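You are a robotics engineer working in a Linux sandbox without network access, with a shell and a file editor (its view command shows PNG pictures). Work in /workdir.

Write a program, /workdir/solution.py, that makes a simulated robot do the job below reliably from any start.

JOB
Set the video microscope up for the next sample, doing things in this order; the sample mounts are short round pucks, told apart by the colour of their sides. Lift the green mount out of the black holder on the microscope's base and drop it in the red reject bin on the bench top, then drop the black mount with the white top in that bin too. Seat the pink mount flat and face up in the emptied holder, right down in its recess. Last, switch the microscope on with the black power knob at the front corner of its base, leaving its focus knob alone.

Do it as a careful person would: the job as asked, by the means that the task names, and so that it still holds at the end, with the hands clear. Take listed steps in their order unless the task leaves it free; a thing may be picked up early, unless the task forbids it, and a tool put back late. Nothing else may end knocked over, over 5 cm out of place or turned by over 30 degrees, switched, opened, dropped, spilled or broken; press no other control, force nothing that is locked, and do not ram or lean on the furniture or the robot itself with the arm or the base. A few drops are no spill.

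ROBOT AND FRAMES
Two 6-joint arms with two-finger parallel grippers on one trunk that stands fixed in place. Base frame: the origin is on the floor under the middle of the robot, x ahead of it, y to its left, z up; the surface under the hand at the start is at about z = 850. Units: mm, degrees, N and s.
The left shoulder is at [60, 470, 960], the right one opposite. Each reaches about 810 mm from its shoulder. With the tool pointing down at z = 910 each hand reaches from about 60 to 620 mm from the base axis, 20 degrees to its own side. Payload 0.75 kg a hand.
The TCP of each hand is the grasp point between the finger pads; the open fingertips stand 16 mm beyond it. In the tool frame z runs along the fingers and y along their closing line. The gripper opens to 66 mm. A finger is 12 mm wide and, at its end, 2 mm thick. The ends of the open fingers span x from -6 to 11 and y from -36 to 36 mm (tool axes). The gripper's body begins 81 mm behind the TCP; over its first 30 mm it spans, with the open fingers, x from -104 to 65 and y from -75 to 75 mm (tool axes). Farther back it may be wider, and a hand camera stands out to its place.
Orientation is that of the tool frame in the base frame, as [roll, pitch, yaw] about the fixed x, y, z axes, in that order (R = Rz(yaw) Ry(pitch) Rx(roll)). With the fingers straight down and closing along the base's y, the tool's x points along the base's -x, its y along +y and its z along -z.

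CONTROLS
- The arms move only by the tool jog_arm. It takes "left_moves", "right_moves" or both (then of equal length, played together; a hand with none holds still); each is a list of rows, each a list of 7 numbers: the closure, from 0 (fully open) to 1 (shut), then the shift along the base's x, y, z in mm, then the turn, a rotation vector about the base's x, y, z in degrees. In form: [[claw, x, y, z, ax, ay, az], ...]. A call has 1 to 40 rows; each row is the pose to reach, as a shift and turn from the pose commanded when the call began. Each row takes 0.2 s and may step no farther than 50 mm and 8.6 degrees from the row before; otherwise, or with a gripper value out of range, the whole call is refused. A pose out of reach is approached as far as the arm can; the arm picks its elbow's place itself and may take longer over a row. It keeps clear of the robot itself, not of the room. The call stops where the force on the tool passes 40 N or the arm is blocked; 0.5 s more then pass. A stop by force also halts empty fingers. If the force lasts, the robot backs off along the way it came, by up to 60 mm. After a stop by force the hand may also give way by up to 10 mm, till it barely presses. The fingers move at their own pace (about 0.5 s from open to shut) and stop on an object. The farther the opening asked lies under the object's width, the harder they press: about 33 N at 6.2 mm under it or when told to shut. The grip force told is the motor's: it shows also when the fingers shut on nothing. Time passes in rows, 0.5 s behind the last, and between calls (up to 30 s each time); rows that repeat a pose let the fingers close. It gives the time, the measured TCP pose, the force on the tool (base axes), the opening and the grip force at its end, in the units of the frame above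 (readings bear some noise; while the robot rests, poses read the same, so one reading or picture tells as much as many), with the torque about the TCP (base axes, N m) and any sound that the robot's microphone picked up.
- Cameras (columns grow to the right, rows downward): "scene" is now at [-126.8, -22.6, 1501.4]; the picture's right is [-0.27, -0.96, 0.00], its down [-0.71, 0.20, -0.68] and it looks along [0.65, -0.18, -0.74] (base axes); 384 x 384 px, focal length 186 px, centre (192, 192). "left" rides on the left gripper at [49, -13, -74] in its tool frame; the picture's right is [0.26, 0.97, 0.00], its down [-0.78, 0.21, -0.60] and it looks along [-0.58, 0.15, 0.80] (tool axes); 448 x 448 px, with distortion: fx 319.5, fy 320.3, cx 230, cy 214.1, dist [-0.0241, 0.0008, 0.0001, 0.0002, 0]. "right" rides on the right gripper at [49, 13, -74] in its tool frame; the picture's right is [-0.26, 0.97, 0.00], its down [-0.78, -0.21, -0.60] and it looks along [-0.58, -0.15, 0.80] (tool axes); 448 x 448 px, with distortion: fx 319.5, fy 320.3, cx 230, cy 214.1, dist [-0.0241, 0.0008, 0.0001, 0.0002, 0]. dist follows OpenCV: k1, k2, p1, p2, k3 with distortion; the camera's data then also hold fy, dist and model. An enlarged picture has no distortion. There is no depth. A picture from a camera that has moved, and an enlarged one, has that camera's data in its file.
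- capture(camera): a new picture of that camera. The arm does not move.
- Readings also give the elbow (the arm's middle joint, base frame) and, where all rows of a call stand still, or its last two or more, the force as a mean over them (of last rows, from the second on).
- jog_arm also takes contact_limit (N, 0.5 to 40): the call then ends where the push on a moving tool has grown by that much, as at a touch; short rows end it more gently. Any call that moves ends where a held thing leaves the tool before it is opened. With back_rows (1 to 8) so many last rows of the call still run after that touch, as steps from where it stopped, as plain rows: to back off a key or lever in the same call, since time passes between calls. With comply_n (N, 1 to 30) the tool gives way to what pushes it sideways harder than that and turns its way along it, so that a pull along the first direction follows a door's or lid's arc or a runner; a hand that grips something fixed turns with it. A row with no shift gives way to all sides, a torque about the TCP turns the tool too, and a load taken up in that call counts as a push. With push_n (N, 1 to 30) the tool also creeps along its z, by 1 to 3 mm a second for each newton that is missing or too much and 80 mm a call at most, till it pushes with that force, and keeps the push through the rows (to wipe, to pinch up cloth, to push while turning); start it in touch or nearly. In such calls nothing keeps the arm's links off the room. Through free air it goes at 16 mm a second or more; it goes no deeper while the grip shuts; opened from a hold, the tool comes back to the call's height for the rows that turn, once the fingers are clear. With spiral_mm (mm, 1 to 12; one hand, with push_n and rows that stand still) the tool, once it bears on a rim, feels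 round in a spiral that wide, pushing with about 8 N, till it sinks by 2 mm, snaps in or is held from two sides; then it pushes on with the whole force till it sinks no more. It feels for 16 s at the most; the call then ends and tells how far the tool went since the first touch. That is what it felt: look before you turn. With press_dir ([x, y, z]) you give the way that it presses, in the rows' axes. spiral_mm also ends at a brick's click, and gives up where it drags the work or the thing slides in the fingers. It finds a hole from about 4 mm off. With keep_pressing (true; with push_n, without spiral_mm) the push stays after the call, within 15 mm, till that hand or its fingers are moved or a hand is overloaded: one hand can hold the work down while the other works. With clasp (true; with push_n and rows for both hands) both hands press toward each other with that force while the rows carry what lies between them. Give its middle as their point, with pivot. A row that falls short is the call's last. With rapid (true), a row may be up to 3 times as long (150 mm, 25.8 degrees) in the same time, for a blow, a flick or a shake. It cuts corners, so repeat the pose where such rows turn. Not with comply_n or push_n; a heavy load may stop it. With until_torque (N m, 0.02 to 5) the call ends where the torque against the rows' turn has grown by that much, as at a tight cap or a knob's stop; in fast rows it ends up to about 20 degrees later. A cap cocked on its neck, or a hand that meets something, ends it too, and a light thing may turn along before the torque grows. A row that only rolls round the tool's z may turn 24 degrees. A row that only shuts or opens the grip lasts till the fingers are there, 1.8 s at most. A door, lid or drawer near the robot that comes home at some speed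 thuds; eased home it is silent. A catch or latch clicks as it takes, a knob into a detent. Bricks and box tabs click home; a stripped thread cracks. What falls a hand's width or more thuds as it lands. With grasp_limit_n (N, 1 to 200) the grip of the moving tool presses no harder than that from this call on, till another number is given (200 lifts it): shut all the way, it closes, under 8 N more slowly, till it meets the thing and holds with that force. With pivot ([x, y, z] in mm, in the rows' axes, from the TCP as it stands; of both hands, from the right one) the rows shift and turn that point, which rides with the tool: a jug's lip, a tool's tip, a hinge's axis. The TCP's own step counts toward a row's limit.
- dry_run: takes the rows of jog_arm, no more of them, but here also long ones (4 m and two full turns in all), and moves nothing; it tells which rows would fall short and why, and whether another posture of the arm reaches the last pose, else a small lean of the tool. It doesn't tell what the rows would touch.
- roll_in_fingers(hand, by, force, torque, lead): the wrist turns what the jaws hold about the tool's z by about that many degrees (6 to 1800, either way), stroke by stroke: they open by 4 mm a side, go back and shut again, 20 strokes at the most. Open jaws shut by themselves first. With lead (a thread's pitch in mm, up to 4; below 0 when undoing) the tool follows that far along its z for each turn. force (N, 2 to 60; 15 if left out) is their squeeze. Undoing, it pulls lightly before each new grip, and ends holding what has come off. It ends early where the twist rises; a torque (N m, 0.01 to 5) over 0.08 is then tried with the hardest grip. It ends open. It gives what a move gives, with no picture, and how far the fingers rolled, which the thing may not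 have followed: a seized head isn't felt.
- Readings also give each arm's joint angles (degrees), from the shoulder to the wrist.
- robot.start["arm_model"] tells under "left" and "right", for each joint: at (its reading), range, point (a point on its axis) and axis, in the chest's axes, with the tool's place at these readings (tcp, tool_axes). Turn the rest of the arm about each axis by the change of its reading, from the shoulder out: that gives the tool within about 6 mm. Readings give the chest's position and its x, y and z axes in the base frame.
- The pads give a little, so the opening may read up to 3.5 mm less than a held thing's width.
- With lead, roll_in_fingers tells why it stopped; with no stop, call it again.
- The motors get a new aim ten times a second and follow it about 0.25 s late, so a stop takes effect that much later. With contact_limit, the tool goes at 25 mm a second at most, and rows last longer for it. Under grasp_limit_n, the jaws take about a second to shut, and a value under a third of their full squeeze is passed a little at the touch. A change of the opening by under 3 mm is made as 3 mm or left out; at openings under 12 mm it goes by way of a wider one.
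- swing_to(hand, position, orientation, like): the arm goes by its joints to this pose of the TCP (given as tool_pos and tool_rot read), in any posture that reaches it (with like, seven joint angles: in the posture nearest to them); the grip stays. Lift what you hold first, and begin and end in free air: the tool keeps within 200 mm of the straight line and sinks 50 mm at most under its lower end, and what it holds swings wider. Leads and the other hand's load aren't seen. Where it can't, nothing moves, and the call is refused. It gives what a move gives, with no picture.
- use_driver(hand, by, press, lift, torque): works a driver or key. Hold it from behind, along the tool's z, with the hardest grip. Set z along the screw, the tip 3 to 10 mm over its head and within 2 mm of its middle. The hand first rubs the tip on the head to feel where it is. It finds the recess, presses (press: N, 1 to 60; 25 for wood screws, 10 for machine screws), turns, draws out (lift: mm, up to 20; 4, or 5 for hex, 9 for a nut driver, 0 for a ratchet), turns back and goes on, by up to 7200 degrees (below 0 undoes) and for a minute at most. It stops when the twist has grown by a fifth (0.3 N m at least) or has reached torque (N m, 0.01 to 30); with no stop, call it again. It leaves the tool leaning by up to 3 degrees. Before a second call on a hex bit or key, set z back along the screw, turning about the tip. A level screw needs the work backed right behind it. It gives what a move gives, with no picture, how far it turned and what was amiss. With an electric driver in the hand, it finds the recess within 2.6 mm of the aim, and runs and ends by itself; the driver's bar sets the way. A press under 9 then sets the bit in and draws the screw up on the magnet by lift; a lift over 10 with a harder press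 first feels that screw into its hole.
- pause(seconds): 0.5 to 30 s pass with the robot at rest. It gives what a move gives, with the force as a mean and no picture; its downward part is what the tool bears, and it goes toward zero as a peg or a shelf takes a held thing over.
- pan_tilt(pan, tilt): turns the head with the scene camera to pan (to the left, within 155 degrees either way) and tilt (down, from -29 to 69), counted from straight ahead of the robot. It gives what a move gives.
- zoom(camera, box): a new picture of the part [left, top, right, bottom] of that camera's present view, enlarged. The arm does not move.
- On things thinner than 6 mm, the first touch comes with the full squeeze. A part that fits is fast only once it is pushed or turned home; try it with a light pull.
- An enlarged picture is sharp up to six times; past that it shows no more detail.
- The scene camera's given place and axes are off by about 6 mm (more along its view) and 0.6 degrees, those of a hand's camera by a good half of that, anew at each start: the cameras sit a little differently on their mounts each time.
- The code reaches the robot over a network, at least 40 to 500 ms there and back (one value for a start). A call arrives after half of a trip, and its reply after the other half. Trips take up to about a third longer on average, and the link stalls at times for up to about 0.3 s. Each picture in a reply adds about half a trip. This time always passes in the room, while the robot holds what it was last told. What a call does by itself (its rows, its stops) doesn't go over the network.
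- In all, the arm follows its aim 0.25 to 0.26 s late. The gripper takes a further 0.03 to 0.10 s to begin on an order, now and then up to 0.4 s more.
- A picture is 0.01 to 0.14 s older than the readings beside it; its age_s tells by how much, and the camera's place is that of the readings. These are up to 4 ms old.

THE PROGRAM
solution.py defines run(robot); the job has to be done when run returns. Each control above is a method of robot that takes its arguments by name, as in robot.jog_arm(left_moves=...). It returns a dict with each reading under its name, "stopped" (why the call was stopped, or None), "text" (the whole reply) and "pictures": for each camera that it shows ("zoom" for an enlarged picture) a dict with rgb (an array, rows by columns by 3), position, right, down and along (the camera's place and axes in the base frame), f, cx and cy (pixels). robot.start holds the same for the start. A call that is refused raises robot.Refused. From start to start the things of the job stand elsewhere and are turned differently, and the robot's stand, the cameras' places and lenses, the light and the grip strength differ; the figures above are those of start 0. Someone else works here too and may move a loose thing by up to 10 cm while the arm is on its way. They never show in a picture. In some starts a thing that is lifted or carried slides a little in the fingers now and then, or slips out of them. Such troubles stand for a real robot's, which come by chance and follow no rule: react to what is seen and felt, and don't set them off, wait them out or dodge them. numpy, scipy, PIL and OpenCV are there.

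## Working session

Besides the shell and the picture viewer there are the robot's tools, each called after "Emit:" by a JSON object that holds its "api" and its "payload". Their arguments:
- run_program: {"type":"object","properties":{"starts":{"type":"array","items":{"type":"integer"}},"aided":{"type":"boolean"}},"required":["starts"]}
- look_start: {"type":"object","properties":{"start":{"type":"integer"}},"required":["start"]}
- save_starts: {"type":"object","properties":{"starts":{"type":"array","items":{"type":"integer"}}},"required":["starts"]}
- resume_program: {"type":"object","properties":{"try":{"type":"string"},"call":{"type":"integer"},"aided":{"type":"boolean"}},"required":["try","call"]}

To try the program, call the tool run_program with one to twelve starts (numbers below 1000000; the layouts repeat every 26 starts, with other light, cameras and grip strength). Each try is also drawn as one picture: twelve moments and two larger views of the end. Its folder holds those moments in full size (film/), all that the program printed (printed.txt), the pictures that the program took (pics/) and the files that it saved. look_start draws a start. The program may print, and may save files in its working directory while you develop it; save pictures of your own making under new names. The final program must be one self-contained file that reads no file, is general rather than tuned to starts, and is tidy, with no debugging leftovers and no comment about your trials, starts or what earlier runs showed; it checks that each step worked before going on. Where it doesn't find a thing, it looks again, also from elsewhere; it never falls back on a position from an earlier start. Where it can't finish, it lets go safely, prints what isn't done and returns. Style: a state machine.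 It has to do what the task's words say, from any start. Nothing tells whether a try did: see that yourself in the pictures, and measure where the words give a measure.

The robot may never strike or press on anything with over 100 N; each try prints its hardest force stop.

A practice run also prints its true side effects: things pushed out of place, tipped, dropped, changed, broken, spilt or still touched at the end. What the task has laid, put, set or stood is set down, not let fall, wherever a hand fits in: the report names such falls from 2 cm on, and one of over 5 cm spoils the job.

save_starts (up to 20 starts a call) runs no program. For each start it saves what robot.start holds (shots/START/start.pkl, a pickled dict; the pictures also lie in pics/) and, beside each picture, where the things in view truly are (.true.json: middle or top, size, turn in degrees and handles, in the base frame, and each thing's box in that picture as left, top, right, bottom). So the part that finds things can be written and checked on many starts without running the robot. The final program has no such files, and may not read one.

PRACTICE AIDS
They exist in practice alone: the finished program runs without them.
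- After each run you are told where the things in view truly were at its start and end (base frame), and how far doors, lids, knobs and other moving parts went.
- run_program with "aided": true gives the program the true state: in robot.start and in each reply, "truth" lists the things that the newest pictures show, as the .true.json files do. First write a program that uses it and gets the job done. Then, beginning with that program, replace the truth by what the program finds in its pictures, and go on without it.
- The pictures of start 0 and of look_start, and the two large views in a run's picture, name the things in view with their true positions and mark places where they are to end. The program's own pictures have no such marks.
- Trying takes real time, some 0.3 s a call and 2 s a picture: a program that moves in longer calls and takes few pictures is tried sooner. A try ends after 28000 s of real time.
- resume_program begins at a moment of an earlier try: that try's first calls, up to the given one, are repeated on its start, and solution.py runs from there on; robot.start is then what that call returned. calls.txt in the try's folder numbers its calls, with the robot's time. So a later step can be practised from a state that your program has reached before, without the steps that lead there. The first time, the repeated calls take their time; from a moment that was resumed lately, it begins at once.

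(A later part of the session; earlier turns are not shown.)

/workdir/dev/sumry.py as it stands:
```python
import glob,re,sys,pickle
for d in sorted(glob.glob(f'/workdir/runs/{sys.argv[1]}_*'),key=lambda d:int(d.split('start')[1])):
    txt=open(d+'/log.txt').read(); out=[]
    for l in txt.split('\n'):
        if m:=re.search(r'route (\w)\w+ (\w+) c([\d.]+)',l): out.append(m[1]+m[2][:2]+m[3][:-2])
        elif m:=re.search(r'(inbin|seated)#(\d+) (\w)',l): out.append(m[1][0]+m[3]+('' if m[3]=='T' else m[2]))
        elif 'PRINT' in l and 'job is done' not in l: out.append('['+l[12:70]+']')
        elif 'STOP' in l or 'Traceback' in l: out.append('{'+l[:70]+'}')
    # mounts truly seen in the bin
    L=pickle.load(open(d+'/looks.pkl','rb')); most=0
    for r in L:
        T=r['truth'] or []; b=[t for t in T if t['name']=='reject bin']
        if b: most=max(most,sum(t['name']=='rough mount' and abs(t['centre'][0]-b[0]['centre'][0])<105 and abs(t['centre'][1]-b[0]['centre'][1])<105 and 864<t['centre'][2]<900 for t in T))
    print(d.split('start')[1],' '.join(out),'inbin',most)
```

Emit:
{"api": "run_program", "payload": {"starts": [100,101,102,103,104,105,106,107,108,109,110,111]}}

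```text
start 100: the program ran to its end; ended at 391 s after 237 calls; force stops 0; side effects: none; picture: runs/022_start100/film.png
truly, at the start (base frame, mm): rough mount middle [640.0, 30.0, 904.0], turned 0.0 degrees; rough mount middle [421.0, 4.0, 863.0], turned -73.0 degrees; polished mount middle [368.0, -218.0, 863.0], turned 143.0 degrees; video microscope stage top [640.0, 30.0, 891.0], turned -90.0 degrees; video microscope power switch middle [540.0, 100.0, 896.0], turned to 0.0 degrees (shut 0.0, open 90.0); polished mount middle [430.0, 200.0, 863.0], turned 0.0 degrees; video microscope capture button middle [540.0, -140.0, 892.0], slid to -0.0 (shut 0.0, open 5.0); polisher speed dial middle [505.0, 355.0, 951.0], turned to 0.0 degrees (shut 0.0, open 120.0); video microscope focus dial middle [640.0, -90.0, 896.0], turned to 0.0 degrees (shut 0.0, open 120.0)
truly, at the end (base frame, mm): polished mount middle [638.0, 27.0, 904.0], turned -143.0 degrees; video microscope stage top [640.0, 30.0, 891.0], turned -90.0 degrees; video microscope power switch middle [540.0, 100.0, 896.0], turned to 90.0 degrees (shut 0.0, open 90.0); housing dryer heat dial middle [520.0, -465.0, 951.0], turned to 0.0 degrees (shut 0.0, open 120.0); polisher speed dial middle [505.0, 355.0, 951.0], turned to 0.0 degrees (shut 0.0, open 120.0); housing dryer lid middle [640.0, -600.0, 991.0], turned to -0.0 degrees (shut 0.0, open 85.0); polisher wheel middle [670.0, 480.0, 949.0], turned to 0.0 degrees (shut 0.0, open 360.0)
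truly, parts that move: video microscope power switch turns from 0 (shut) to 90 (open) degrees: 0 at the start, 0 to 90 on the way, 90 at the end; video microscope capture button slides from 0 (shut) to 5 (open) mm: -0 at the start, -0 to -0 on the way, -0 at the end; polisher speed dial turns from 0 (shut) to 120 (open) degrees: 0 at the start, 0 to 0 on the way, 0 at the end; video microscope focus dial turns from 0 (shut) to 120 (open) degrees: 0 at the start, 0 to 0 on the way, 0 at the end; housing dryer lid turns from 0 (shut) to 85 (open) degrees: -0 at the start, -0 to -0 on the way, -0 at the end; housing dryer heat dial turns from 0 (shut) to 120 (open) degrees: 0 at the start, 0 to 0 on the way, 0 at the end; micrograph bench left drawer slides from 0 (shut) to 340 (open) mm: 0 at the start, 0 to 0 on the way, 0 at the end; polisher wheel turns from 0 (shut) to 360 (open) degrees: 0 at the start, 0 to 0 on the way, 0 at the end
PICK: the black mount slipped out of the fingers
The job is done.

start 101: the program ran to its end; ended at 299 s after 167 calls; force stops 0; side effects: none; picture: runs/022_start101/film.png
truly, at the start (base frame, mm): rough mount middle [590.0, 280.0, 904.0], turned 0.0 degrees; micrograph bench reject bin top [586.0, -55.0, 853.0], turned -74.0 degrees; rough mount middle [360.0, 105.0, 863.0], turned -123.0 degrees; polished mount middle [368.0, -45.0, 863.0], turned -106.0 degrees; video microscope stage top [590.0, 280.0, 891.0], turned -90.0 degrees; video microscope power switch middle [490.0, 350.0, 896.0], turned to 0.0 degrees (shut 0.0, open 90.0); polished mount middle [380.0, 450.0, 863.0], turned 0.0 degrees; housing dryer lid middle [590.0, -350.0, 991.0], turned to -0.0 degrees (shut 0.0, open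 85.0); housing dryer heat dial middle [470.0, -215.0, 951.0], turned to 0.0 degrees (shut 0.0, open 120.0); video microscope focus dial middle [590.0, 160.0, 896.0], turned to 0.0 degrees (shut 0.0, open 120.0); polisher speed dial middle [455.0, 605.0, 951.0], turned to 0.0 degrees (shut 0.0, open 120.0)
truly, at the end (base frame, mm): micrograph bench reject bin top [585.0, -55.0, 853.0], turned -74.0 degrees; rough mount middle [522.0, -70.0, 866.0], turned -135.0 degrees; polished mount middle [590.0, 279.0, 904.0], turned -67.0 degrees; video microscope stage top [590.0, 280.0, 891.0], turned -90.0 degrees; video microscope power switch middle [490.0, 350.0, 896.0], turned to 90.0 degrees (shut 0.0, open 90.0); polisher speed dial middle [455.0, 605.0, 951.0], turned to 0.0 degrees (shut 0.0, open 120.0); polished mount middle [380.0, 450.0, 863.0], turned 0.0 degrees; housing dryer lid middle [590.0, -350.0, 991.0], turned to -0.0 degrees (shut 0.0, open 85.0); polisher wheel middle [620.0, 730.0, 949.0], turned to 0.0 degrees (shut 0.0, open 360.0); housing dryer heat dial middle [470.0, -215.0, 951.0], turned to 0.0 degrees (shut 0.0, open 120.0)
truly, parts that move: video microscope power switch turns from 0 (shut) to 90 (open) degrees: 0 at the start, 0 to 90 on the way, 90 at the end; housing dryer lid turns from 0 (shut) to 85 (open) degrees: -0 at the start, -0 to -0 on the way, -0 at the end; housing dryer heat dial turns from 0 (shut) to 120 (open) degrees: 0 at the start, 0 to 0 on the way, 0 at the end; video microscope focus dial turns from 0 (shut) to 120 (open) degrees: 0 at the start, 0 to 0 on the way, 0 at the end; polisher speed dial turns from 0 (shut) to 120 (open) degrees: 0 at the start, 0 to 0 on the way, 0 at the end; polisher wheel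 turns from 0 (shut) to 360 (open) degrees: 0 at the start, 0 to 0 on the way, 0 at the end; video microscope capture button slides from 0 (shut) to 5 (open) mm: -0 at the start, -0 to -0 on the way, -0 at the end; micrograph bench left drawer slides from 0 (shut) to 340 (open) mm: 0 at the start, 0 to 0 on the way, 0 at the end
The job is done.

start 102: the program ran to its end; ended at 276 s after 175 calls; force stops 0; side effects: none; picture: runs/022_start102/film.png
truly, at the start (base frame, mm): rough mount middle [590.0, 30.0, 904.0], turned 0.0 degrees; rough mount middle [388.0, -119.0, 863.0], turned 69.0 degrees; polished mount middle [471.0, -290.0, 863.0], turned 98.0 degrees; video microscope stage top [590.0, 30.0, 891.0], turned -90.0 degrees; video microscope power switch middle [490.0, 100.0, 896.0], turned to 0.0 degrees (shut 0.0, open 90.0); polished mount middle [380.0, 200.0, 863.0], turned 0.0 degrees; video microscope capture button middle [490.0, -140.0, 892.0], slid to -0.0 (shut 0.0, open 5.0); housing dryer heat dial middle [470.0, -465.0, 951.0], turned to 0.0 degrees (shut 0.0, open 120.0); polisher speed dial middle [455.0, 355.0, 951.0], turned to 0.0 degrees (shut 0.0, open 120.0); video microscope focus dial middle [590.0, -90.0, 896.0], turned to 0.0 degrees (shut 0.0, open 120.0); reject bin middle [590.0, -295.0, 900.0], turned -179.0 degrees
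truly, at the end (base frame, mm): polished mount middle [590.0, 28.0, 904.0], turned -143.0 degrees; video microscope stage top [590.0, 30.0, 891.0], turned -90.0 degrees; video microscope power switch middle [490.0, 100.0, 896.0], turned to 90.0 degrees (shut 0.0, open 90.0); housing dryer heat dial middle [470.0, -465.0, 951.0], turned to 0.0 degrees (shut 0.0, open 120.0); polisher speed dial middle [455.0, 355.0, 951.0], turned to 0.0 degrees (shut 0.0, open 120.0); housing dryer lid middle [590.0, -600.0, 991.0], turned to -0.0 degrees (shut 0.0, open 85.0); polisher wheel middle [620.0, 480.0, 949.0], turned to 0.0 degrees (shut 0.0, open 360.0)
truly, parts that move: video microscope power switch turns from 0 (shut) to 90 (open) degrees: 0 at the start, 0 to 90 on the way, 90 at the end; video microscope capture button slides from 0 (shut) to 5 (open) mm: -0 at the start, -0 to -0 on the way, -0 at the end; housing dryer heat dial turns from 0 (shut) to 120 (open) degrees: 0 at the start, 0 to 0 on the way, 0 at the end; polisher speed dial turns from 0 (shut) to 120 (open) degrees: 0 at the start, 0 to 0 on the way, 0 at the end; video microscope focus dial turns from 0 (shut) to 120 (open) degrees: 0 at the start, 0 to 0 on the way, 0 at the end; polisher wheel turns from 0 (shut) to 360 (open) degrees: 0 at the start, 0 to 0 on the way, 0 at the end; housing dryer lid turns from 0 (shut) to 85 (open) degrees: -0 at the start, -0 to -0 on the way, -0 at the end; micrograph bench left drawer slides from 0 (shut) to 340 (open) mm: 0 at the start, 0 to 0 on the way, 0 at the end
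The job is done.

start 103: the program ran to its end; ended at 312 s after 182 calls; force stops 0; side effects: none; picture: runs/022_start103/film.png
truly, at the start (base frame, mm): rough mount middle [690.0, 280.0, 904.0], turned 0.0 degrees; rough mount middle [442.0, 201.0, 863.0], turned -85.0 degrees; polished mount middle [408.0, 24.0, 863.0], turned -132.0 degrees; video microscope stage top [690.0, 280.0, 891.0], turned -90.0 degrees; video microscope power switch middle [590.0, 350.0, 896.0], turned to 0.0 degrees (shut 0.0, open 90.0); polisher speed dial middle [555.0, 605.0, 951.0], turned to 0.0 degrees (shut 0.0, open 120.0); housing dryer heat dial middle [570.0, -215.0, 951.0], turned to 0.0 degrees (shut 0.0, open 120.0); housing dryer lid middle [690.0, -350.0, 991.0], turned to -0.0 degrees (shut 0.0, open 85.0)
truly, at the end (base frame, mm): polished mount middle [689.0, 279.0, 904.0], turned -81.0 degrees; video microscope stage top [690.0, 280.0, 891.0], turned -90.0 degrees; video microscope power switch middle [590.0, 350.0, 896.0], turned to 90.0 degrees (shut 0.0, open 90.0); polisher speed dial middle [555.0, 605.0, 951.0], turned to 0.0 degrees (shut 0.0, open 120.0); polished mount middle [480.0, 450.0, 863.0], turned 0.0 degrees
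truly, parts that move: video microscope power switch turns from 0 (shut) to 90 (open) degrees: 0 at the start, 0 to 90 on the way, 90 at the end; polisher speed dial turns from 0 (shut) to 120 (open) degrees: 0 at the start, 0 to 0 on the way, 0 at the end; housing dryer heat dial turns from 0 (shut) to 120 (open) degrees: 0 at the start, 0 to 0 on the way, 0 at the end; housing dryer lid turns from 0 (shut) to 85 (open) degrees: -0 at the start, -0 to -0 on the way, -0 at the end; video microscope capture button slides from 0 (shut) to 5 (open) mm: -0 at the start, -0 to -0 on the way, -0 at the end; video microscope focus dial turns from 0 (shut) to 120 (open) degrees: 0 at the start, 0 to 0 on the way, 0 at the end; micrograph bench left drawer slides from 0 (shut) to 340 (open) mm: 0 at the start, 0 to 0 on the way, 0 at the end; polisher wheel turns from 0 (shut) to 360 (open) degrees: 0 at the start, 0 to 0 on the way, 0 at the end
The job is done.

start 104: the program ran to its end; ended at 290 s after 174 calls; force stops 0; side effects: none; picture: runs/022_start104/film.png
truly, at the start (base frame, mm): rough mount middle [590.0, -20.0, 904.0], turned 0.0 degrees; micrograph bench reject bin top [409.0, -351.0, 853.0], turned 175.0 degrees; rough mount middle [310.0, -61.0, 863.0], turned 145.0 degrees; polished mount middle [361.0, -188.0, 863.0], turned -54.0 degrees; video microscope stage top [590.0, -20.0, 891.0], turned -90.0 degrees; video microscope power switch middle [490.0, 50.0, 896.0], turned to 0.0 degrees (shut 0.0, open 90.0); polished mount middle [380.0, 150.0, 863.0], turned 0.0 degrees; video microscope capture button middle [490.0, -190.0, 892.0], slid to -0.0 (shut 0.0, open 5.0); reject bin middle [410.0, -341.0, 900.0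], turned 175.0 degrees; polisher speed dial middle [455.0, 305.0, 951.0], turned to 0.0 degrees (shut 0.0, open 120.0); video microscope focus dial middle [590.0, -140.0, 896.0], turned to 0.0 degrees (shut 0.0, open 120.0); housing dryer heat dial middle [470.0, -515.0, 951.0], turned to 0.0 degrees (shut 0.0, open 120.0)
truly, at the end (base frame, mm): rough mount middle [414.0, -290.0, 866.0], turned -152.0 degrees; micrograph bench reject bin top [409.0, -351.0, 853.0], turned 175.0 degrees; rough mount middle [387.0, -357.0, 866.0], turned 107.0 degrees; polished mount middle [589.0, -23.0, 904.0], turned 69.0 degrees; video microscope stage top [590.0, -20.0, 891.0], turned -90.0 degrees; video microscope power switch middle [490.0, 50.0, 896.0], turned to 90.0 degrees (shut 0.0, open 90.0); housing dryer heat dial middle [470.0, -515.0, 951.0], turned to 0.0 degrees (shut 0.0, open 120.0); housing dryer lid middle [590.0, -650.0, 991.0], turned to -0.0 degrees (shut 0.0, open 85.0); reject bin middle [410.0, -341.0, 900.0], turned 175.0 degrees; polisher speed dial middle [455.0, 305.0, 951.0], turned to 0.0 degrees (shut 0.0, open 120.0); polisher wheel middle [620.0, 430.0, 949.0], turned to 0.0 degrees (shut 0.0, open 360.0)
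truly, parts that move: video microscope power switch turns from 0 (shut) to 90 (open) degrees: 0 at the start, 0 to 90 on the way, 90 at the end; video microscope capture button slides from 0 (shut) to 5 (open) mm: -0 at the start, -0 to -0 on the way, -0 at the end; polisher speed dial turns from 0 (shut) to 120 (open) degrees: 0 at the start, 0 to 0 on the way, 0 at the end; video microscope focus dial turns from 0 (shut) to 120 (open) degrees: 0 at the start, 0 to 0 on the way, 0 at the end; housing dryer heat dial turns from 0 (shut) to 120 (open) degrees: 0 at the start, 0 to 0 on the way, 0 at the end; polisher wheel turns from 0 (shut) to 360 (open) degrees: 0 at the start, 0 to 0 on the way, 0 at the end; housing dryer lid turns from 0 (shut) to 85 (open) degrees: -0 at the start, -0 to -0 on the way, -0 at the end; micrograph bench left drawer slides from 0 (shut) to 340 (open) mm: 0 at the start, 0 to 0 on the way, 0 at the end
SEAT: no clear way for the right arm
The job is done.

start 105: the program ran to its end; ended at 290 s after 170 calls; force stops 0; side effects: none; picture: runs/022_start105/film.png
truly, at the start (base frame, mm): rough mount middle [590.0, -20.0, 904.0], turned 0.0 degrees; micrograph bench reject bin top [518.0, -367.0, 853.0], turned 81.0 degrees; rough mount middle [359.0, -175.0, 863.0], turned -171.0 degrees; polished mount middle [372.0, -369.0, 863.0], turned 159.0 degrees; video microscope stage top [590.0, -20.0, 891.0], turned -90.0 degrees; video microscope power switch middle [490.0, 50.0, 896.0], turned to 0.0 degrees (shut 0.0, open 90.0); polisher speed dial middle [455.0, 305.0, 951.0], turned to 0.0 degrees (shut 0.0, open 120.0); video microscope capture button middle [490.0, -190.0, 892.0], slid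 to -0.0 (shut 0.0, open 5.0); reject bin middle [528.0, -369.0, 900.0], turned 81.0 degrees; housing dryer heat dial middle [470.0, -515.0, 951.0], turned to 0.0 degrees (shut 0.0, open 120.0); polisher wheel middle [620.0, 430.0, 949.0], turned to 0.0 degrees (shut 0.0, open 360.0); video microscope focus dial middle [590.0, -140.0, 896.0], turned to 0.0 degrees (shut 0.0, open 120.0); polished mount middle [380.0, 150.0, 863.0], turned 0.0 degrees
truly, at the end (base frame, mm): rough mount middle [500.0, -371.0, 866.0], turned -86.0 degrees; micrograph bench reject bin top [518.0, -367.0, 853.0], turned 81.0 degrees; rough mount middle [557.0, -393.0, 872.0], turned 81.0 degrees; polished mount middle [588.0, -21.0, 904.0], turned -74.0 degrees; video microscope stage top [590.0, -20.0, 891.0], turned -90.0 degrees; video microscope power switch middle [490.0, 50.0, 896.0], turned to 90.0 degrees (shut 0.0, open 90.0); housing dryer heat dial middle [470.0, -515.0, 951.0], turned to 0.0 degrees (shut 0.0, open 120.0); housing dryer lid middle [590.0, -650.0, 991.0], turned to -0.0 degrees (shut 0.0, open 85.0); polisher speed dial middle [455.0, 305.0, 951.0], turned to 0.0 degrees (shut 0.0, open 120.0); reject bin middle [528.0, -369.0, 900.0], turned 81.0 degrees; polisher wheel middle [620.0, 430.0, 949.0], turned to 0.0 degrees (shut 0.0, open 360.0)
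truly, parts that move: video microscope power switch turns from 0 (shut) to 90 (open) degrees: 0 at the start, 0 to 90 on the way, 90 at the end; polisher speed dial turns from 0 (shut) to 120 (open) degrees: 0 at the start, 0 to 0 on the way, 0 at the end; video microscope capture button slides from 0 (shut) to 5 (open) mm: -0 at the start, -0 to -0 on the way, -0 at the end; housing dryer heat dial turns from 0 (shut) to 120 (open) degrees: 0 at the start, 0 to 0 on the way, 0 at the end; polisher wheel turns from 0 (shut) to 360 (open) degrees: 0 at the start, 0 to 0 on the way, 0 at the end; video microscope focus dial turns from 0 (shut) to 120 (open) degrees: 0 at the start, 0 to 0 on the way, 0 at the end; housing dryer lid turns from 0 (shut) to 85 (open) degrees: -0 at the start, -0 to -0 on the way, -0 at the end; micrograph bench left drawer slides from 0 (shut) to 340 (open) mm: 0 at the start, 0 to 0 on the way, 0 at the end
The job is done.

start 106: the program ran to its end; ended at 274 s after 161 calls; force stops 0; side effects: none; picture: runs/022_start106/film.png
truly, at the start (base frame, mm): rough mount middle [590.0, 280.0, 904.0], turned 0.0 degrees; rough mount middle [332.0, 90.0, 863.0], turned -38.0 degrees; polished mount middle [412.0, 64.0, 863.0], turned -106.0 degrees; video microscope stage top [590.0, 280.0, 891.0], turned -90.0 degrees; video microscope power switch middle [490.0, 350.0, 896.0], turned to 0.0 degrees (shut 0.0, open 90.0); polished mount middle [380.0, 450.0, 863.0], turned 0.0 degrees; polisher speed dial middle [455.0, 605.0, 951.0], turned to 0.0 degrees (shut 0.0, open 120.0); housing dryer lid middle [590.0, -350.0, 991.0], turned to -0.0 degrees (shut 0.0, open 85.0); housing dryer heat dial middle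 [470.0, -215.0, 951.0], turned to 0.0 degrees (shut 0.0, open 120.0); video microscope capture button middle [490.0, 110.0, 892.0], slid to -0.0 (shut 0.0, open 5.0); video microscope focus dial middle [590.0, 160.0, 896.0], turned to 0.0 degrees (shut 0.0, open 120.0)
truly, at the end (base frame, mm): rough mount middle [547.0, -100.0, 872.0], turned -49.0 degrees; polished mount middle [589.0, 281.0, 904.0], turned 148.0 degrees; video microscope stage top [590.0, 280.0, 891.0], turned -90.0 degrees; video microscope power switch middle [490.0, 350.0, 896.0], turned to 90.0 degrees (shut 0.0, open 90.0); polisher speed dial middle [455.0, 605.0, 951.0], turned to 0.0 degrees (shut 0.0, open 120.0); polished mount middle [380.0, 450.0, 863.0], turned 0.0 degrees; housing dryer lid middle [590.0, -350.0, 991.0], turned to -0.0 degrees (shut 0.0, open 85.0); polisher wheel middle [620.0, 730.0, 949.0], turned to 0.0 degrees (shut 0.0, open 360.0); housing dryer heat dial middle [470.0, -215.0, 951.0], turned to 0.0 degrees (shut 0.0, open 120.0)
truly, parts that move: video microscope power switch turns from 0 (shut) to 90 (open) degrees: 0 at the start, 0 to 90 on the way, 90 at the end; polisher speed dial turns from 0 (shut) to 120 (open) degrees: 0 at the start, 0 to 0 on the way, 0 at the end; housing dryer lid turns from 0 (shut) to 85 (open) degrees: -0 at the start, -0 to -0 on the way, -0 at the end; housing dryer heat dial turns from 0 (shut) to 120 (open) degrees: 0 at the start, 0 to 0 on the way, 0 at the end; video microscope capture button slides from 0 (shut) to 5 (open) mm: -0 at the start, -0 to -0 on the way, -0 at the end; video microscope focus dial turns from 0 (shut) to 120 (open) degrees: 0 at the start, 0 to 0 on the way, 0 at the end; polisher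 wheel turns from 0 (shut) to 360 (open) degrees: 0 at the start, 0 to 0 on the way, 0 at the end; micrograph bench left drawer slides from 0 (shut) to 340 (open) mm: 0 at the start, 0 to 0 on the way, 0 at the end
The job is done.

start 107: the program ran to its end; ended at 282 s after 165 calls; force stops 0; side effects: none; picture: runs/022_start107/film.png
truly, at the start (base frame, mm): rough mount middle [590.0, 280.0, 904.0], turned 0.0 degrees; rough mount middle [368.0, 106.0, 863.0], turned -173.0 degrees; polished mount middle [308.0, -28.0, 863.0], turned 156.0 degrees; video microscope stage top [590.0, 280.0, 891.0], turned -90.0 degrees; video microscope power switch middle [490.0, 350.0, 896.0], turned to 0.0 degrees (shut 0.0, open 90.0); housing dryer lid middle [590.0, -350.0, 991.0], turned to -0.0 degrees (shut 0.0, open 85.0); polished mount middle [380.0, 450.0, 863.0], turned 0.0 degrees; housing dryer heat dial middle [470.0, -215.0, 951.0], turned to 0.0 degrees (shut 0.0, open 120.0); polisher speed dial middle [455.0, 605.0, 951.0], turned to 0.0 degrees (shut 0.0, open 120.0)
truly, at the end (base frame, mm): rough mount middle [477.0, -124.0, 872.0], turned -167.0 degrees; polished mount middle [590.0, 281.0, 904.0], turned 77.0 degrees; video microscope stage top [590.0, 280.0, 891.0], turned -90.0 degrees; video microscope power switch middle [490.0, 350.0, 896.0], turned to 90.0 degrees (shut 0.0, open 90.0); polisher speed dial middle [455.0, 605.0, 951.0], turned to 0.0 degrees (shut 0.0, open 120.0); polished mount middle [380.0, 450.0, 863.0], turned 0.0 degrees; housing dryer lid middle [590.0, -350.0, 991.0], turned to -0.0 degrees (shut 0.0, open 85.0); polisher wheel middle [620.0, 730.0, 949.0], turned to 0.0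 degrees (shut 0.0, open 360.0); housing dryer heat dial middle [470.0, -215.0, 951.0], turned to 0.0 degrees (shut 0.0, open 120.0)
truly, parts that move: video microscope power switch turns from 0 (shut) to 90 (open) degrees: 0 at the start, 0 to 90 on the way, 90 at the end; housing dryer lid turns from 0 (shut) to 85 (open) degrees: -0 at the start, -0 to -0 on the way, -0 at the end; housing dryer heat dial turns from 0 (shut) to 120 (open) degrees: 0 at the start, 0 to 0 on the way, 0 at the end; polisher speed dial turns from 0 (shut) to 120 (open) degrees: 0 at the start, 0 to 0 on the way, 0 at the end; polisher wheel turns from 0 (shut) to 360 (open) degrees: 0 at the start, 0 to 0 on the way, 0 at the end; video microscope capture button slides from 0 (shut) to 5 (open) mm: -0 at the start, -0 to -0 on the way, -0 at the end; video microscope focus dial turns from 0 (shut) to 120 (open) degrees: 0 at the start, 0 to 0 on the way, 0 at the end; micrograph bench left drawer slides from 0 (shut) to 340 (open) mm: 0 at the start, 0 to 0 on the way, 0 at the end
The black mount was let go in the bin and lies nowhere else, though it is not seen there.
The job is done.

start 108: the program ran to its end; ended at 276 s after 160 calls; force stops 0; side effects: none; picture: runs/022_start108/film.png
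truly, at the start (base frame, mm): rough mount middle [590.0, -20.0, 904.0], turned 0.0 degrees; micrograph bench reject bin top [516.0, -346.0, 853.0], turned -108.0 degrees; rough mount middle [296.0, -115.0, 863.0], turned 104.0 degrees; polished mount middle [315.0, -188.0, 863.0], turned 119.0 degrees; video microscope stage top [590.0, -20.0, 891.0], turned -90.0 degrees; video microscope power switch middle [490.0, 50.0, 896.0], turned to 0.0 degrees (shut 0.0, open 90.0); polished mount middle [380.0, 150.0, 863.0], turned 0.0 degrees; video microscope capture button middle [490.0, -190.0, 892.0], slid to -0.0 (shut 0.0, open 5.0); polisher speed dial middle [455.0, 305.0, 951.0], turned to 0.0 degrees (shut 0.0, open 120.0); reject bin middle [507.0, -343.0, 900.0], turned -108.0 degrees; video microscope focus dial middle [590.0, -140.0, 896.0], turned to 0.0 degrees (shut 0.0, open 120.0); housing dryer heat dial middle [470.0, -515.0, 951.0], turned to 0.0 degrees (shut 0.0, open 120.0)
truly, at the end (base frame, mm): rough mount middle [491.0, -340.0, 872.0], turned -103.0 degrees; micrograph bench reject bin top [516.0, -346.0, 853.0], turned -108.0 degrees; rough mount middle [561.0, -357.0, 866.0], turned 80.0 degrees; polished mount middle [589.0, -22.0, 904.0], turned 171.0 degrees; video microscope stage top [590.0, -20.0, 891.0], turned -90.0 degrees; video microscope power switch middle [490.0, 50.0, 896.0], turned to 90.0 degrees (shut 0.0, open 90.0); housing dryer heat dial middle [470.0, -515.0, 951.0], turned to 0.0 degrees (shut 0.0, open 120.0); housing dryer lid middle [590.0, -650.0, 991.0], turned to -0.0 degrees (shut 0.0, open 85.0); polisher speed dial middle [455.0, 305.0, 951.0], turned to 0.0 degrees (shut 0.0, open 120.0); reject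 bin middle [507.0, -343.0, 900.0], turned -108.0 degrees; polisher wheel middle [620.0, 430.0, 949.0], turned to 0.0 degrees (shut 0.0, open 360.0)
truly, parts that move: video microscope power switch turns from 0 (shut) to 90 (open) degrees: 0 at the start, 0 to 90 on the way, 90 at the end; video microscope capture button slides from 0 (shut) to 5 (open) mm: -0 at the start, -0 to -0 on the way, -0 at the end; polisher speed dial turns from 0 (shut) to 120 (open) degrees: 0 at the start, 0 to 0 on the way, 0 at the end; video microscope focus dial turns from 0 (shut) to 120 (open) degrees: 0 at the start, 0 to 0 on the way, 0 at the end; housing dryer heat dial turns from 0 (shut) to 120 (open) degrees: 0 at the start, 0 to 0 on the way, 0 at the end; polisher wheel turns from 0 (shut) to 360 (open) degrees: 0 at the start, 0 to 0 on the way, 0 at the end; housing dryer lid turns from 0 (shut) to 85 (open) degrees: -0 at the start, -0 to -0 on the way, -0 at the end; micrograph bench left drawer slides from 0 (shut) to 340 (open) mm: 0 at the start, 0 to 0 on the way, 0 at the end
The job is done.

start 109: the program ran to its end; ended at 596 s after 307 calls; force stops 2, the hardest at 40 N; side effects: none; picture: runs/022_start109/film.png
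truly, at the start (base frame, mm): rough mount middle [690.0, 180.0, 904.0], turned 0.0 degrees; micrograph bench reject bin top [539.0, -185.0, 853.0], turned -70.0 degrees; rough mount middle [467.0, 51.0, 863.0], turned 150.0 degrees; polished mount middle [502.0, -13.0, 863.0], turned 57.0 degrees; video microscope stage top [690.0, 180.0, 891.0], turned -90.0 degrees; video microscope power switch middle [590.0, 250.0, 896.0], turned to 0.0 degrees (shut 0.0, open 90.0); polished mount middle [480.0, 350.0, 863.0], turned 0.0 degrees; housing dryer heat dial middle [570.0, -315.0, 951.0], turned to 0.0 degrees (shut 0.0, open 120.0); video microscope capture button middle [590.0, 10.0, 892.0], slid to -0.0 (shut 0.0, open 5.0); housing dryer lid middle [690.0, -450.0, 991.0], turned to -0.0 degrees (shut 0.0, open 85.0); polisher speed dial middle [555.0, 505.0, 951.0], turned to 0.0 degrees (shut 0.0, open 120.0)
truly, at the end (base frame, mm): rough mount middle [504.0, -248.0, 872.0], turned -72.0 degrees; micrograph bench reject bin top [537.0, -185.0, 853.0], turned -70.0 degrees; rough mount middle [510.0, -191.0, 866.0], turned 144.0 degrees; polished mount middle [689.0, 183.0, 904.0], turned 13.0 degrees; video microscope stage top [690.0, 180.0, 891.0], turned -90.0 degrees; video microscope power switch middle [590.0, 250.0, 896.0], turned to 90.0 degrees (shut 0.0, open 90.0); polisher speed dial middle [555.0, 505.0, 951.0], turned to 0.0 degrees (shut 0.0, open 120.0); polished mount middle [480.0, 350.0, 863.0], turned 0.0 degrees; housing dryer heat dial middle [570.0, -315.0, 951.0], turned to 0.0 degrees (shut 0.0, open 120.0)
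truly, parts that move: video microscope power switch turns from 0 (shut) to 90 (open) degrees: 0 at the start, 0 to 90 on the way, 90 at the end; housing dryer heat dial turns from 0 (shut) to 120 (open) degrees: 0 at the start, 0 to 0 on the way, 0 at the end; video microscope capture button slides from 0 (shut) to 5 (open) mm: -0 at the start, -0 to -0 on the way, -0 at the end; housing dryer lid turns from 0 (shut) to 85 (open) degrees: -0 at the start, -0 to -0 on the way, -0 at the end; polisher speed dial turns from 0 (shut) to 120 (open) degrees: 0 at the start, 0 to 0 on the way, 0 at the end; video microscope focus dial turns from 0 (shut) to 120 (open) degrees: 0 at the start, 0 to 0 on the way, 0 at the end; micrograph bench left drawer slides from 0 (shut) to 340 (open) mm: 0 at the start, 0 to 0 on the way, 0 at the end; polisher wheel turns from 0 (shut) to 360 (open) degrees: 0 at the start, 0 to 0 on the way, 0 at the end
PICK: the black mount is no longer there
SEAT: the left arm was stopped: stopped in row 4 (left hand): the force on the tool passed its limit at 40 N (the readings are from after the stop); the commanded pose is now the measured one
SEAT: the left arm was stopped: stopped in row 4 (left hand): the force on the tool passed its limit at 40 N (the readings are from after the stop); the commanded pose is now the measured one
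The job is done.

start 110: the program ran to its end; ended at 376 s after 211 calls; force stops 0; side effects: none; picture: runs/022_start110/film.png
truly, at the start (base frame, mm): rough mount middle [590.0, 180.0, 904.0], turned 0.0 degrees; micrograph bench reject bin top [470.0, -180.0, 853.0], turned 90.0 degrees; rough mount middle [403.0, 80.0, 863.0], turned 93.0 degrees; polished mount middle [383.0, -42.0, 863.0], turned -176.0 degrees; video microscope stage top [590.0, 180.0, 891.0], turned -90.0 degrees; video microscope power switch middle [490.0, 250.0, 896.0], turned to 0.0 degrees (shut 0.0, open 90.0); housing dryer heat dial middle [470.0, -315.0, 951.0], turned to 0.0 degrees (shut 0.0, open 120.0); polished mount middle [380.0, 350.0, 863.0], turned 0.0 degrees; housing dryer lid middle [590.0, -450.0, 991.0], turned to -0.0 degrees (shut 0.0, open 85.0); polisher speed dial middle [455.0, 505.0, 951.0], turned to 0.0 degrees (shut 0.0, open 120.0); video microscope focus dial middle [590.0, 60.0, 896.0], turned to 0.0 degrees (shut 0.0, open 120.0); reject bin middle [480.0, -180.0, 900.0], turned 90.0 degrees
truly, at the end (base frame, mm): rough mount middle [469.0, -180.0, 866.0], turned 104.0 degrees; micrograph bench reject bin top [469.0, -180.0, 853.0], turned 90.0 degrees; polished mount middle [590.0, 182.0, 904.0], turned 109.0 degrees; video microscope stage top [590.0, 180.0, 891.0], turned -90.0 degrees; video microscope power switch middle [490.0, 250.0, 896.0], turned to 89.0 degrees (shut 0.0, open 90.0); polisher speed dial middle [455.0, 505.0, 951.0], turned to 0.0 degrees (shut 0.0, open 120.0); housing dryer lid middle [590.0, -450.0, 991.0], turned to -0.0 degrees (shut 0.0, open 85.0); housing dryer heat dial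 middle [470.0, -315.0, 951.0], turned to 0.0 degrees (shut 0.0, open 120.0); polished mount middle [380.0, 350.0, 863.0], turned 0.0 degrees; polisher wheel middle [620.0, 630.0, 949.0], turned to 0.0 degrees (shut 0.0, open 360.0)
truly, parts that move: video microscope power switch turns from 0 (shut) to 90 (open) degrees: 0 at the start, 0 to 90 on the way, 89 at the end; housing dryer heat dial turns from 0 (shut) to 120 (open) degrees: 0 at the start, 0 to 0 on the way, 0 at the end; housing dryer lid turns from 0 (shut) to 85 (open) degrees: -0 at the start, -0 to -0 on the way, -0 at the end; polisher speed dial turns from 0 (shut) to 120 (open) degrees: 0 at the start, 0 to 0 on the way, 0 at the end; video microscope focus dial turns from 0 (shut) to 120 (open) degrees: 0 at the start, 0 to 0 on the way, 0 at the end; polisher wheel turns from 0 (shut) to 360 (open) degrees: 0 at the start, 0 to 0 on the way, 0 at the end; video microscope capture button slides from 0 (shut) to 5 (open) mm: -0 at the start, -0 to -0 on the way, -0 at the end; micrograph bench left drawer slides from 0 (shut) to 340 (open) mm: 0 at the start, 0 to 0 on the way, 0 at the end
The job is done.

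start 111: the program ran to its end; ended at 254 s after 161 calls; force stops 0; side effects: none; picture: runs/022_start111/film.png
truly, at the start (base frame, mm): rough mount middle [640.0, -20.0, 904.0], turned 0.0 degrees; micrograph bench reject bin top [638.0, -379.0, 853.0], turned -90.0 degrees; rough mount middle [388.0, -154.0, 863.0], turned -32.0 degrees; polished mount middle [451.0, -212.0, 863.0], turned 154.0 degrees; video microscope stage top [640.0, -20.0, 891.0], turned -90.0 degrees; video microscope power switch middle [540.0, 50.0, 896.0], turned to 0.0 degrees (shut 0.0, open 90.0); polished mount middle [430.0, 150.0, 863.0], turned 0.0 degrees; video microscope capture button middle [540.0, -190.0, 892.0], slid to -0.0 (shut 0.0, open 5.0); polisher speed dial middle [505.0, 305.0, 951.0], turned to 0.0 degrees (shut 0.0, open 120.0); video microscope focus dial middle [640.0, -140.0, 896.0], turned to 0.0 degrees (shut 0.0, open 120.0); housing dryer heat dial middle [520.0, -515.0, 951.0], turned to 0.0 degrees (shut 0.0, open 120.0)
truly, at the end (base frame, mm): rough mount middle [576.0, -419.0, 872.0], turned -69.0 degrees; micrograph bench reject bin top [636.0, -379.0, 853.0], turned -91.0 degrees; polished mount middle [637.0, -19.0, 904.0], turned -143.0 degrees; video microscope stage top [640.0, -20.0, 891.0], turned -90.0 degrees; video microscope power switch middle [540.0, 50.0, 896.0], turned to 90.0 degrees (shut 0.0, open 90.0); housing dryer heat dial middle [520.0, -515.0, 951.0], turned to 0.0 degrees (shut 0.0, open 120.0); housing dryer lid middle [640.0, -650.0, 991.0], turned to -0.0 degrees (shut 0.0, open 85.0)
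truly, parts that move: video microscope power switch turns from 0 (shut) to 90 (open) degrees: 0 at the start, 0 to 90 on the way, 90 at the end; video microscope capture button slides from 0 (shut) to 5 (open) mm: -0 at the start, -0 to -0 on the way, -0 at the end; polisher speed dial turns from 0 (shut) to 120 (open) degrees: 0 at the start, 0 to 0 on the way, 0 at the end; video microscope focus dial turns from 0 (shut) to 120 (open) degrees: 0 at the start, 0 to 0 on the way, 0 at the end; housing dryer heat dial turns from 0 (shut) to 120 (open) degrees: 0 at the start, 0 to 0 on the way, 0 at the end; housing dryer lid turns from 0 (shut) to 85 (open) degrees: -0 at the start, -0 to -0 on the way, -0 at the end; micrograph bench left drawer slides from 0 (shut) to 340 (open) mm: 0 at the start, 0 to 0 on the way, 0 at the end; polisher wheel turns from 0 (shut) to 360 (open) degrees: 0 at the start, 0 to 0 on the way, 0 at the end
The job is done.
```

```bash
cd /workdir/dev; python3 sumry.py 022; sed 's/dq \[[^]]*\]//' ../runs/022_start109/log.txt | cut -c1-150 | awk '/== SEAT/{f=1} f' | head -90
```

```text
100 lbe20 rbi5 iT rbi6 {  193   STOP jog_arm stopped in row 6 (right hand): the held thing lef} [PICK: the black mount slipped out of the fingers] rbi6 iT rbe21 lho19 sT inbin 0
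101 lbi16 iT rbi8 iT lho11 sT inbin 0
102 rbi13 iT rbi7 iT rho16 sT inbin 0
103 lbi16 iT lbi12 iF100 iT lho11 lho11 sT inbin 0
104 rbi10 iT rbi4 iT rho12 [SEAT: no clear way for the right arm] sT inbin 0
105 rbi10 iT rbi6 iT rho12 sT inbin 0
106 lbi15 iT rbi7 iT lho11 sT inbin 0
107 lbi11 iT lbi7 iF95 iF98 [The black mount was let go in the bin and lies nowhere els] lho11 sT inbin 0
108 rbi10 iT rbi5 iT rho12 sT inbin 0
109 lbe21 rbi12 iT rbi8 [PICK: the black mount is no longer there] rbi6 iT lho11 {  386   STOP jog_arm stopped in row 4 (left hand): the force on the to} [SEAT: the left arm was stopped: stopped in row 4 (left han] lho15 {  466   STOP jog_arm stopped in row 4 (left hand): the force on the to} [SEAT: the left arm was stopped: stopped in row 4 (left han] lho15 sT inbin 0
110 lbe16 rbi6 iT rbi6 iT lho10 sT inbin 0
111 rbi14 iT rbi7 iT rho15 sT inbin 0
  342 == SEAT call 169 step 2 real 680
  347   mv l 231mm -> [ 492.   -11.3 1142.5] az-7 t60 err [ 1.1 -3.7  1.2]  F [-14, 28, -13] w35.8
  354   mv l 301mm -> [ 645.5  246.9 1125.9] az-55 t59 err [  2.9  -1.9 -15.4]  F [-16, 1, -4] w35.8
  357   mv l 162mm -> [644.2 251.8 964. ] az-54 t59 err [  1.6   3.  -10. ]  F [-2, 1, 4] w35.8
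  359   look#174 l anch True corr [-2.  -0.   0.6 -0.1  0.5  0. ] held 0.96 [ 7.4 -0.1  9. ] tilt 1.3 at [-45.6  66.2 103.7]
  362   mv l 54mm -> [671.  207.7 950.8] az-55 t61 err [ 0.9 -2.4  4.3]  F [-20, 6, 3] w35.8
  364   mv l 11mm -> [667.4 209.6 940.7] az-55 t59 err [-2.7 -0.6 -5.8]  F [4, -1, 3] w35.8
  366   mv l 9mm -> [670.  208.8 948.9] az-55 t60 err [-0.1 -1.4  2.4]  F [-22, 4, 0] w35.8
  367   look#179 l anch True corr [ 0.5  0.3 -0.1 -0.2 -0.2 -0. ] held 0.95 [ 7.4 -0.1  9. ] tilt 0.3 at [-17.1  23.5  88. ]
  370   mv l 37mm -> [687.7 186.1 926. ] az-54 t60 err [ 0.1  0.7 -2.9]  F [-22, 8, 2] w35.8
  371   mv l 4mm -> [687.4 184.7 929.6] az-55 t60 err [-0.2 -0.8  0.7]  F [-1, 0, -8] w35.8
  373   look#183 l anch True corr [ 0.2 -0.5  1.5  0.1 -0.2  0.1] held 0.91 [ 6.5 -0.3 10.3] tilt 0.1 at [ 0.8 -2.8 70.3]
  375   mv l 7mm -> [687.4 187.3 924.5] az-55 t60 err [ 0.6  0.4 -0.3]  F [3, -1, 5] w35.8
  377   look#186 l anch True corr [-0.2  0.3 -0.8  0.   0.2 -0.1] held 0.91 [ 6.4 -0.3 10.4] tilt 0.2 at [ 0.4  0.7 62.8]
  379   mv l 9mm -> [686.5 187.1 914.6] az-54 t60 err [-0.3  0.1  1.3]  F [-12, 4, 6] w35.8
  381   look#189 l anch True corr [ 0.1 -0.3  0.3 -0.2  0.1  0.1] held 0.87 [ 7.  -0.3  9.7] tilt 0.0 at [-0.7  0.5 54. ]
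  384   open l 58.0 -> 57.8
  386   STOP jog_arm stopped in row 4 (left hand): the force on the tool passed its limit at 40 N (the readings are from after the stop); the commande
  386   mv l 13mm -> [680.5 193.2 923.8] az-55 t61 err [ 11.5 -18.4  -8.3]  F [-21, 6, 2] w57.8
  386 PRINT SEAT: the left arm was stopped: stopped in row 4 (left hand): the force on the tool passed its limit at 40 N (the readings are from after 
  386 == RECOVER call 191 step 2 real 755
  389   open l 57.8 -> 57.8
  392   mv l 44mm -> [657.8 225.8 939.3] az-55 t60 err [ 2.1 -1.9 -9.2]  F [22, -6, -5] w57.8
  395   open r 49.8 -> 49.8
  395 == LOOK call 196 step 2 real 764
  400   mv l 555mm -> [ 289.1  561.  1183.2] az20 t0 err [-0.9  1.   3.2]  F [-9, -3, -13] w57.8
  400    bin#198 [ 526.9 -185.7  850. ] -160
  400    mount#199 pink pink [687.3 183.6 904. ] z1.000
  400 == PLAN call 199 step 2 real 772
  400 == PICK call 199 step 2 real 772
  400    route left holder c15.5 az-57 t60 58.0 [685.1 186.9 915.7]
  404   open l 58.0 -> 57.8
  409   mv l 522mm -> [642.4 251.5 956.6] az-57 t60 err [ 0.3 -0.5 -4.1]  F [-18, 3, 2] w57.8
  410   look#203 l anch True corr [ 0.4 -0.1  0.5  0.1 -0.  -0.1] 
  410    bin#204 [ 526.9 -185.7  850. ] -160
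  410    mount#204 pink pink [688.5 183.7 904. ] z1.000
  414   mv l 58mm -> [670.  208.3 930. ] az-57 t60 err [-2.1 -0.3 -0.6]  F [-16, 4, 3] w57.8
  416   mv l 2mm -> [672.  207.9 929.2] az-56 t60 err [ 0.  -0.7 -1.5]  F [-19, 6, 1] w57.8
  417   look#208 l anch True corr [ 0.4 -0.4  0.1  0.  -0.   0.1] 
  417    mount#208 pink pink [688.6 183.6 904. ] z1.000
  420   mv l 28mm -> [686.5 187.7 915.5] az-57 t60 err [ 0.1  0.8 -0.1]  F [-22, 6, 3] w57.8
  422   look#211 l anch True corr [ 0.1 -0.3  0.3  0.  -0.1  0.1] 
  422    mount#211 pink pink [688.4 183.8 904. ] z1.000
  424   open l 0 -> 35.8
  426   mv l 13mm -> [687.3 185.6 928.1] az-57 t60 err [ 0.1 -1.4 -1.4]  F [-1, -2, -8] w35.8
  429   mv l 95mm -> [646.4 252.8 982. ] az-56 t61 err [2.4 0.8 7.6]  F [22, -4, -5] w35.8
  429 == CARRY call 214 step 2 real 813
  431   look#216 l anch True corr [-0.4  0.1  0.8  0.3  0.2 -0.1] held 0.96 [ 7.9 -0.1  9.6] tilt 0.6 at [-41.4  67.1 121.2]
  431 == SEAT call 216 step 2 real 818
  433   mv l 10mm -> [642.2 249.1 974.8] az-55 t60 err [ 0.1 -0.2  0.3]  F [22, -1, -4] w35.8
  435   look#219 l anch True corr [-0.4 -0.1  0.2  0.1  0.   0. ] held 0.97 [ 7.9 -0.1  9.6] tilt 0.2 at [-45.7  63.1 113.4]
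  438   mv l 59mm -> [667.4 210.7 938.2] az-54 t59 err [-2.3  0.2 -8.9]  F [-17, 4, 3] w35.8
  440   mv l 14mm -> [670.7 209.6 951.8] az-55 t60 err [ 0.9 -0.9  4.7]  F [0, -1, -9] w35.8
  441   mv l 5mm -> [671.  210.7 947.4] az-54 t60 err [1.3 0.2 0.3]  F [2, 1, 4] w35.8
  443   look#224 l anch True corr [-0.3  0.5 -3.1 -0.5 -0.2 -0.2] held 0.95 [ 7.9 -0.1  9.6] tilt 0.9 at [-16.6  25.3  82.7]
  446   mv l 35mm -> [685.  185.9 925. ] az-54 t60 err [-2.4  0.2 -4.7]  F [-22, 8, 2] w35.8
  448   mv l 6mm -> [688.  185.4 930.1] az-55 t60 err [ 0.7 -0.3  0.5]  F [-23, 6, 1] w35.8
  449   look#228 l anch True corr [ 0.3 -0.1  0.5  0.  -0.2  0.1] held 0.92 [ 6.9 -0.3 11.1] tilt 0.6 at [ 1.9 -1.9 69.1]
  451   mv l 3mm -> [688.3 187.7 928.6] az-55 t61 err [1.8 0.4 3.1]  F [25, -8, -6] w35.8
  453   look#231 l anch True corr [-0.3  0.2 -0.   0.   0.   0.1] held 0.92 [ 6.9 -0.4 11.2] tilt 0.6 at [ 1.7  0.5 67.1]
  455   mv l 2mm -> [686.9 187.1 926.8] az-55 t60 err [ 0.4 -0.3  1.3]  F [24, -5, -7] w35.8
  456   look#234 l anch True corr [-0.4 -0.1  0.2  0.2  0.1 -0.1] held 0.92 [ 6.9 -0.4 11.2] tilt 0.4 at [ 0.  -0.4 65.5]
  459   mv l 12mm -> [686.4 186.7 915.5] az-55 t60 err [-0.1 -0.7  1.5]  F [3, 0, 6] w35.8
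  461   look#237 l anch True corr [ 0.4  0.2  0.2 -0.3 -0.   0. ] held 0.89 [ 7.8 -0.1  9.9] tilt 0.3 at [-0.5  0.8 54.1]
  464   open l 58.0 -> 58.0
  466   STOP jog_arm stopped in row 4 (left hand): the force on the tool passed its limit at 40 N (the readings are from after the stop); the commande
  466   mv l 12mm -> [680.1 192.4 924.1] az-55 t61 err [ 11.1 -19.5  -8.7]  F [-21, 5, 3] w58.0
  466 PRINT SEAT: the left arm was stopped: stopped in row 4 (left hand): the force on the tool passed its limit at 40 N (the readings are from after 
  466 == RECOVER call 239 step 2 real 883
  469   open l 58.0 -> 58.0
  472   mv l 45mm -> [656.  225.9 939.5] az-55 t60 err [ 0.7 -1.4 -9.1]  F [21, -5, -4] w58.0
  475   open r 49.8 -> 49.8
  475 == LOOK call 244 step 2 real 892
  480   mv l 551mm -> [ 290.7  560.5 1181.4] az20 t0 err [0.7 0.5 1.4]  F [-8, -6, -13] w58.0
  480    bin#246 [ 526.9 -185.7  850. ] -160
  480    mount#247 pink pink [687.8 183.4 904. ] z1.000
  480 == PLAN call 247 step 2 real 901
  480 == PICK call 247 step 2 real 902
  480    route left holder c15.5 az-57 t60 58.0 [685.6 186.7 915.7]
  484   open l 58.0 -> 58.0
  489   mv l 520mm -> [642.6 252.1 955. ] az-57 t60 err [ 0.   0.4 -5.7]  F [-19, 2, 1] w58.0
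  490   look#251 l anch True corr [ 0.4 -0.2  0.4 -0.   0.1 -0.1] 
  490    bin#252 [ 526.9 -185.7  850. ] -160
  490    mount#252 pink pink [689.2 183.3 904. ] z1.000
  494   mv l 59mm -> [671.8 207.6 930. ] az-57 t60 err [-1.1 -0.5 -0.6]  F [-20, 6, 2] w58.0
  496   look#255 l anch True corr [ 0.5 -0.5 -0.1  0.1  0.1  0. ] 
  496    mount#255 pink pink [689.3 183.2 904. ] z1.000
  499   mv l 30mm -> [687.5 186.4 915. ] az-57 t60 err [ 0.4 -0.1 -0.6]  F [-22, 7, 3] w58.0
  500   look#258 l anch True corr [-0.1 -0.1  0.5  0.  -0.1 -0. ] 
  500    mount#258 pink pink [689.1 183.5 904. ] z1.000
```

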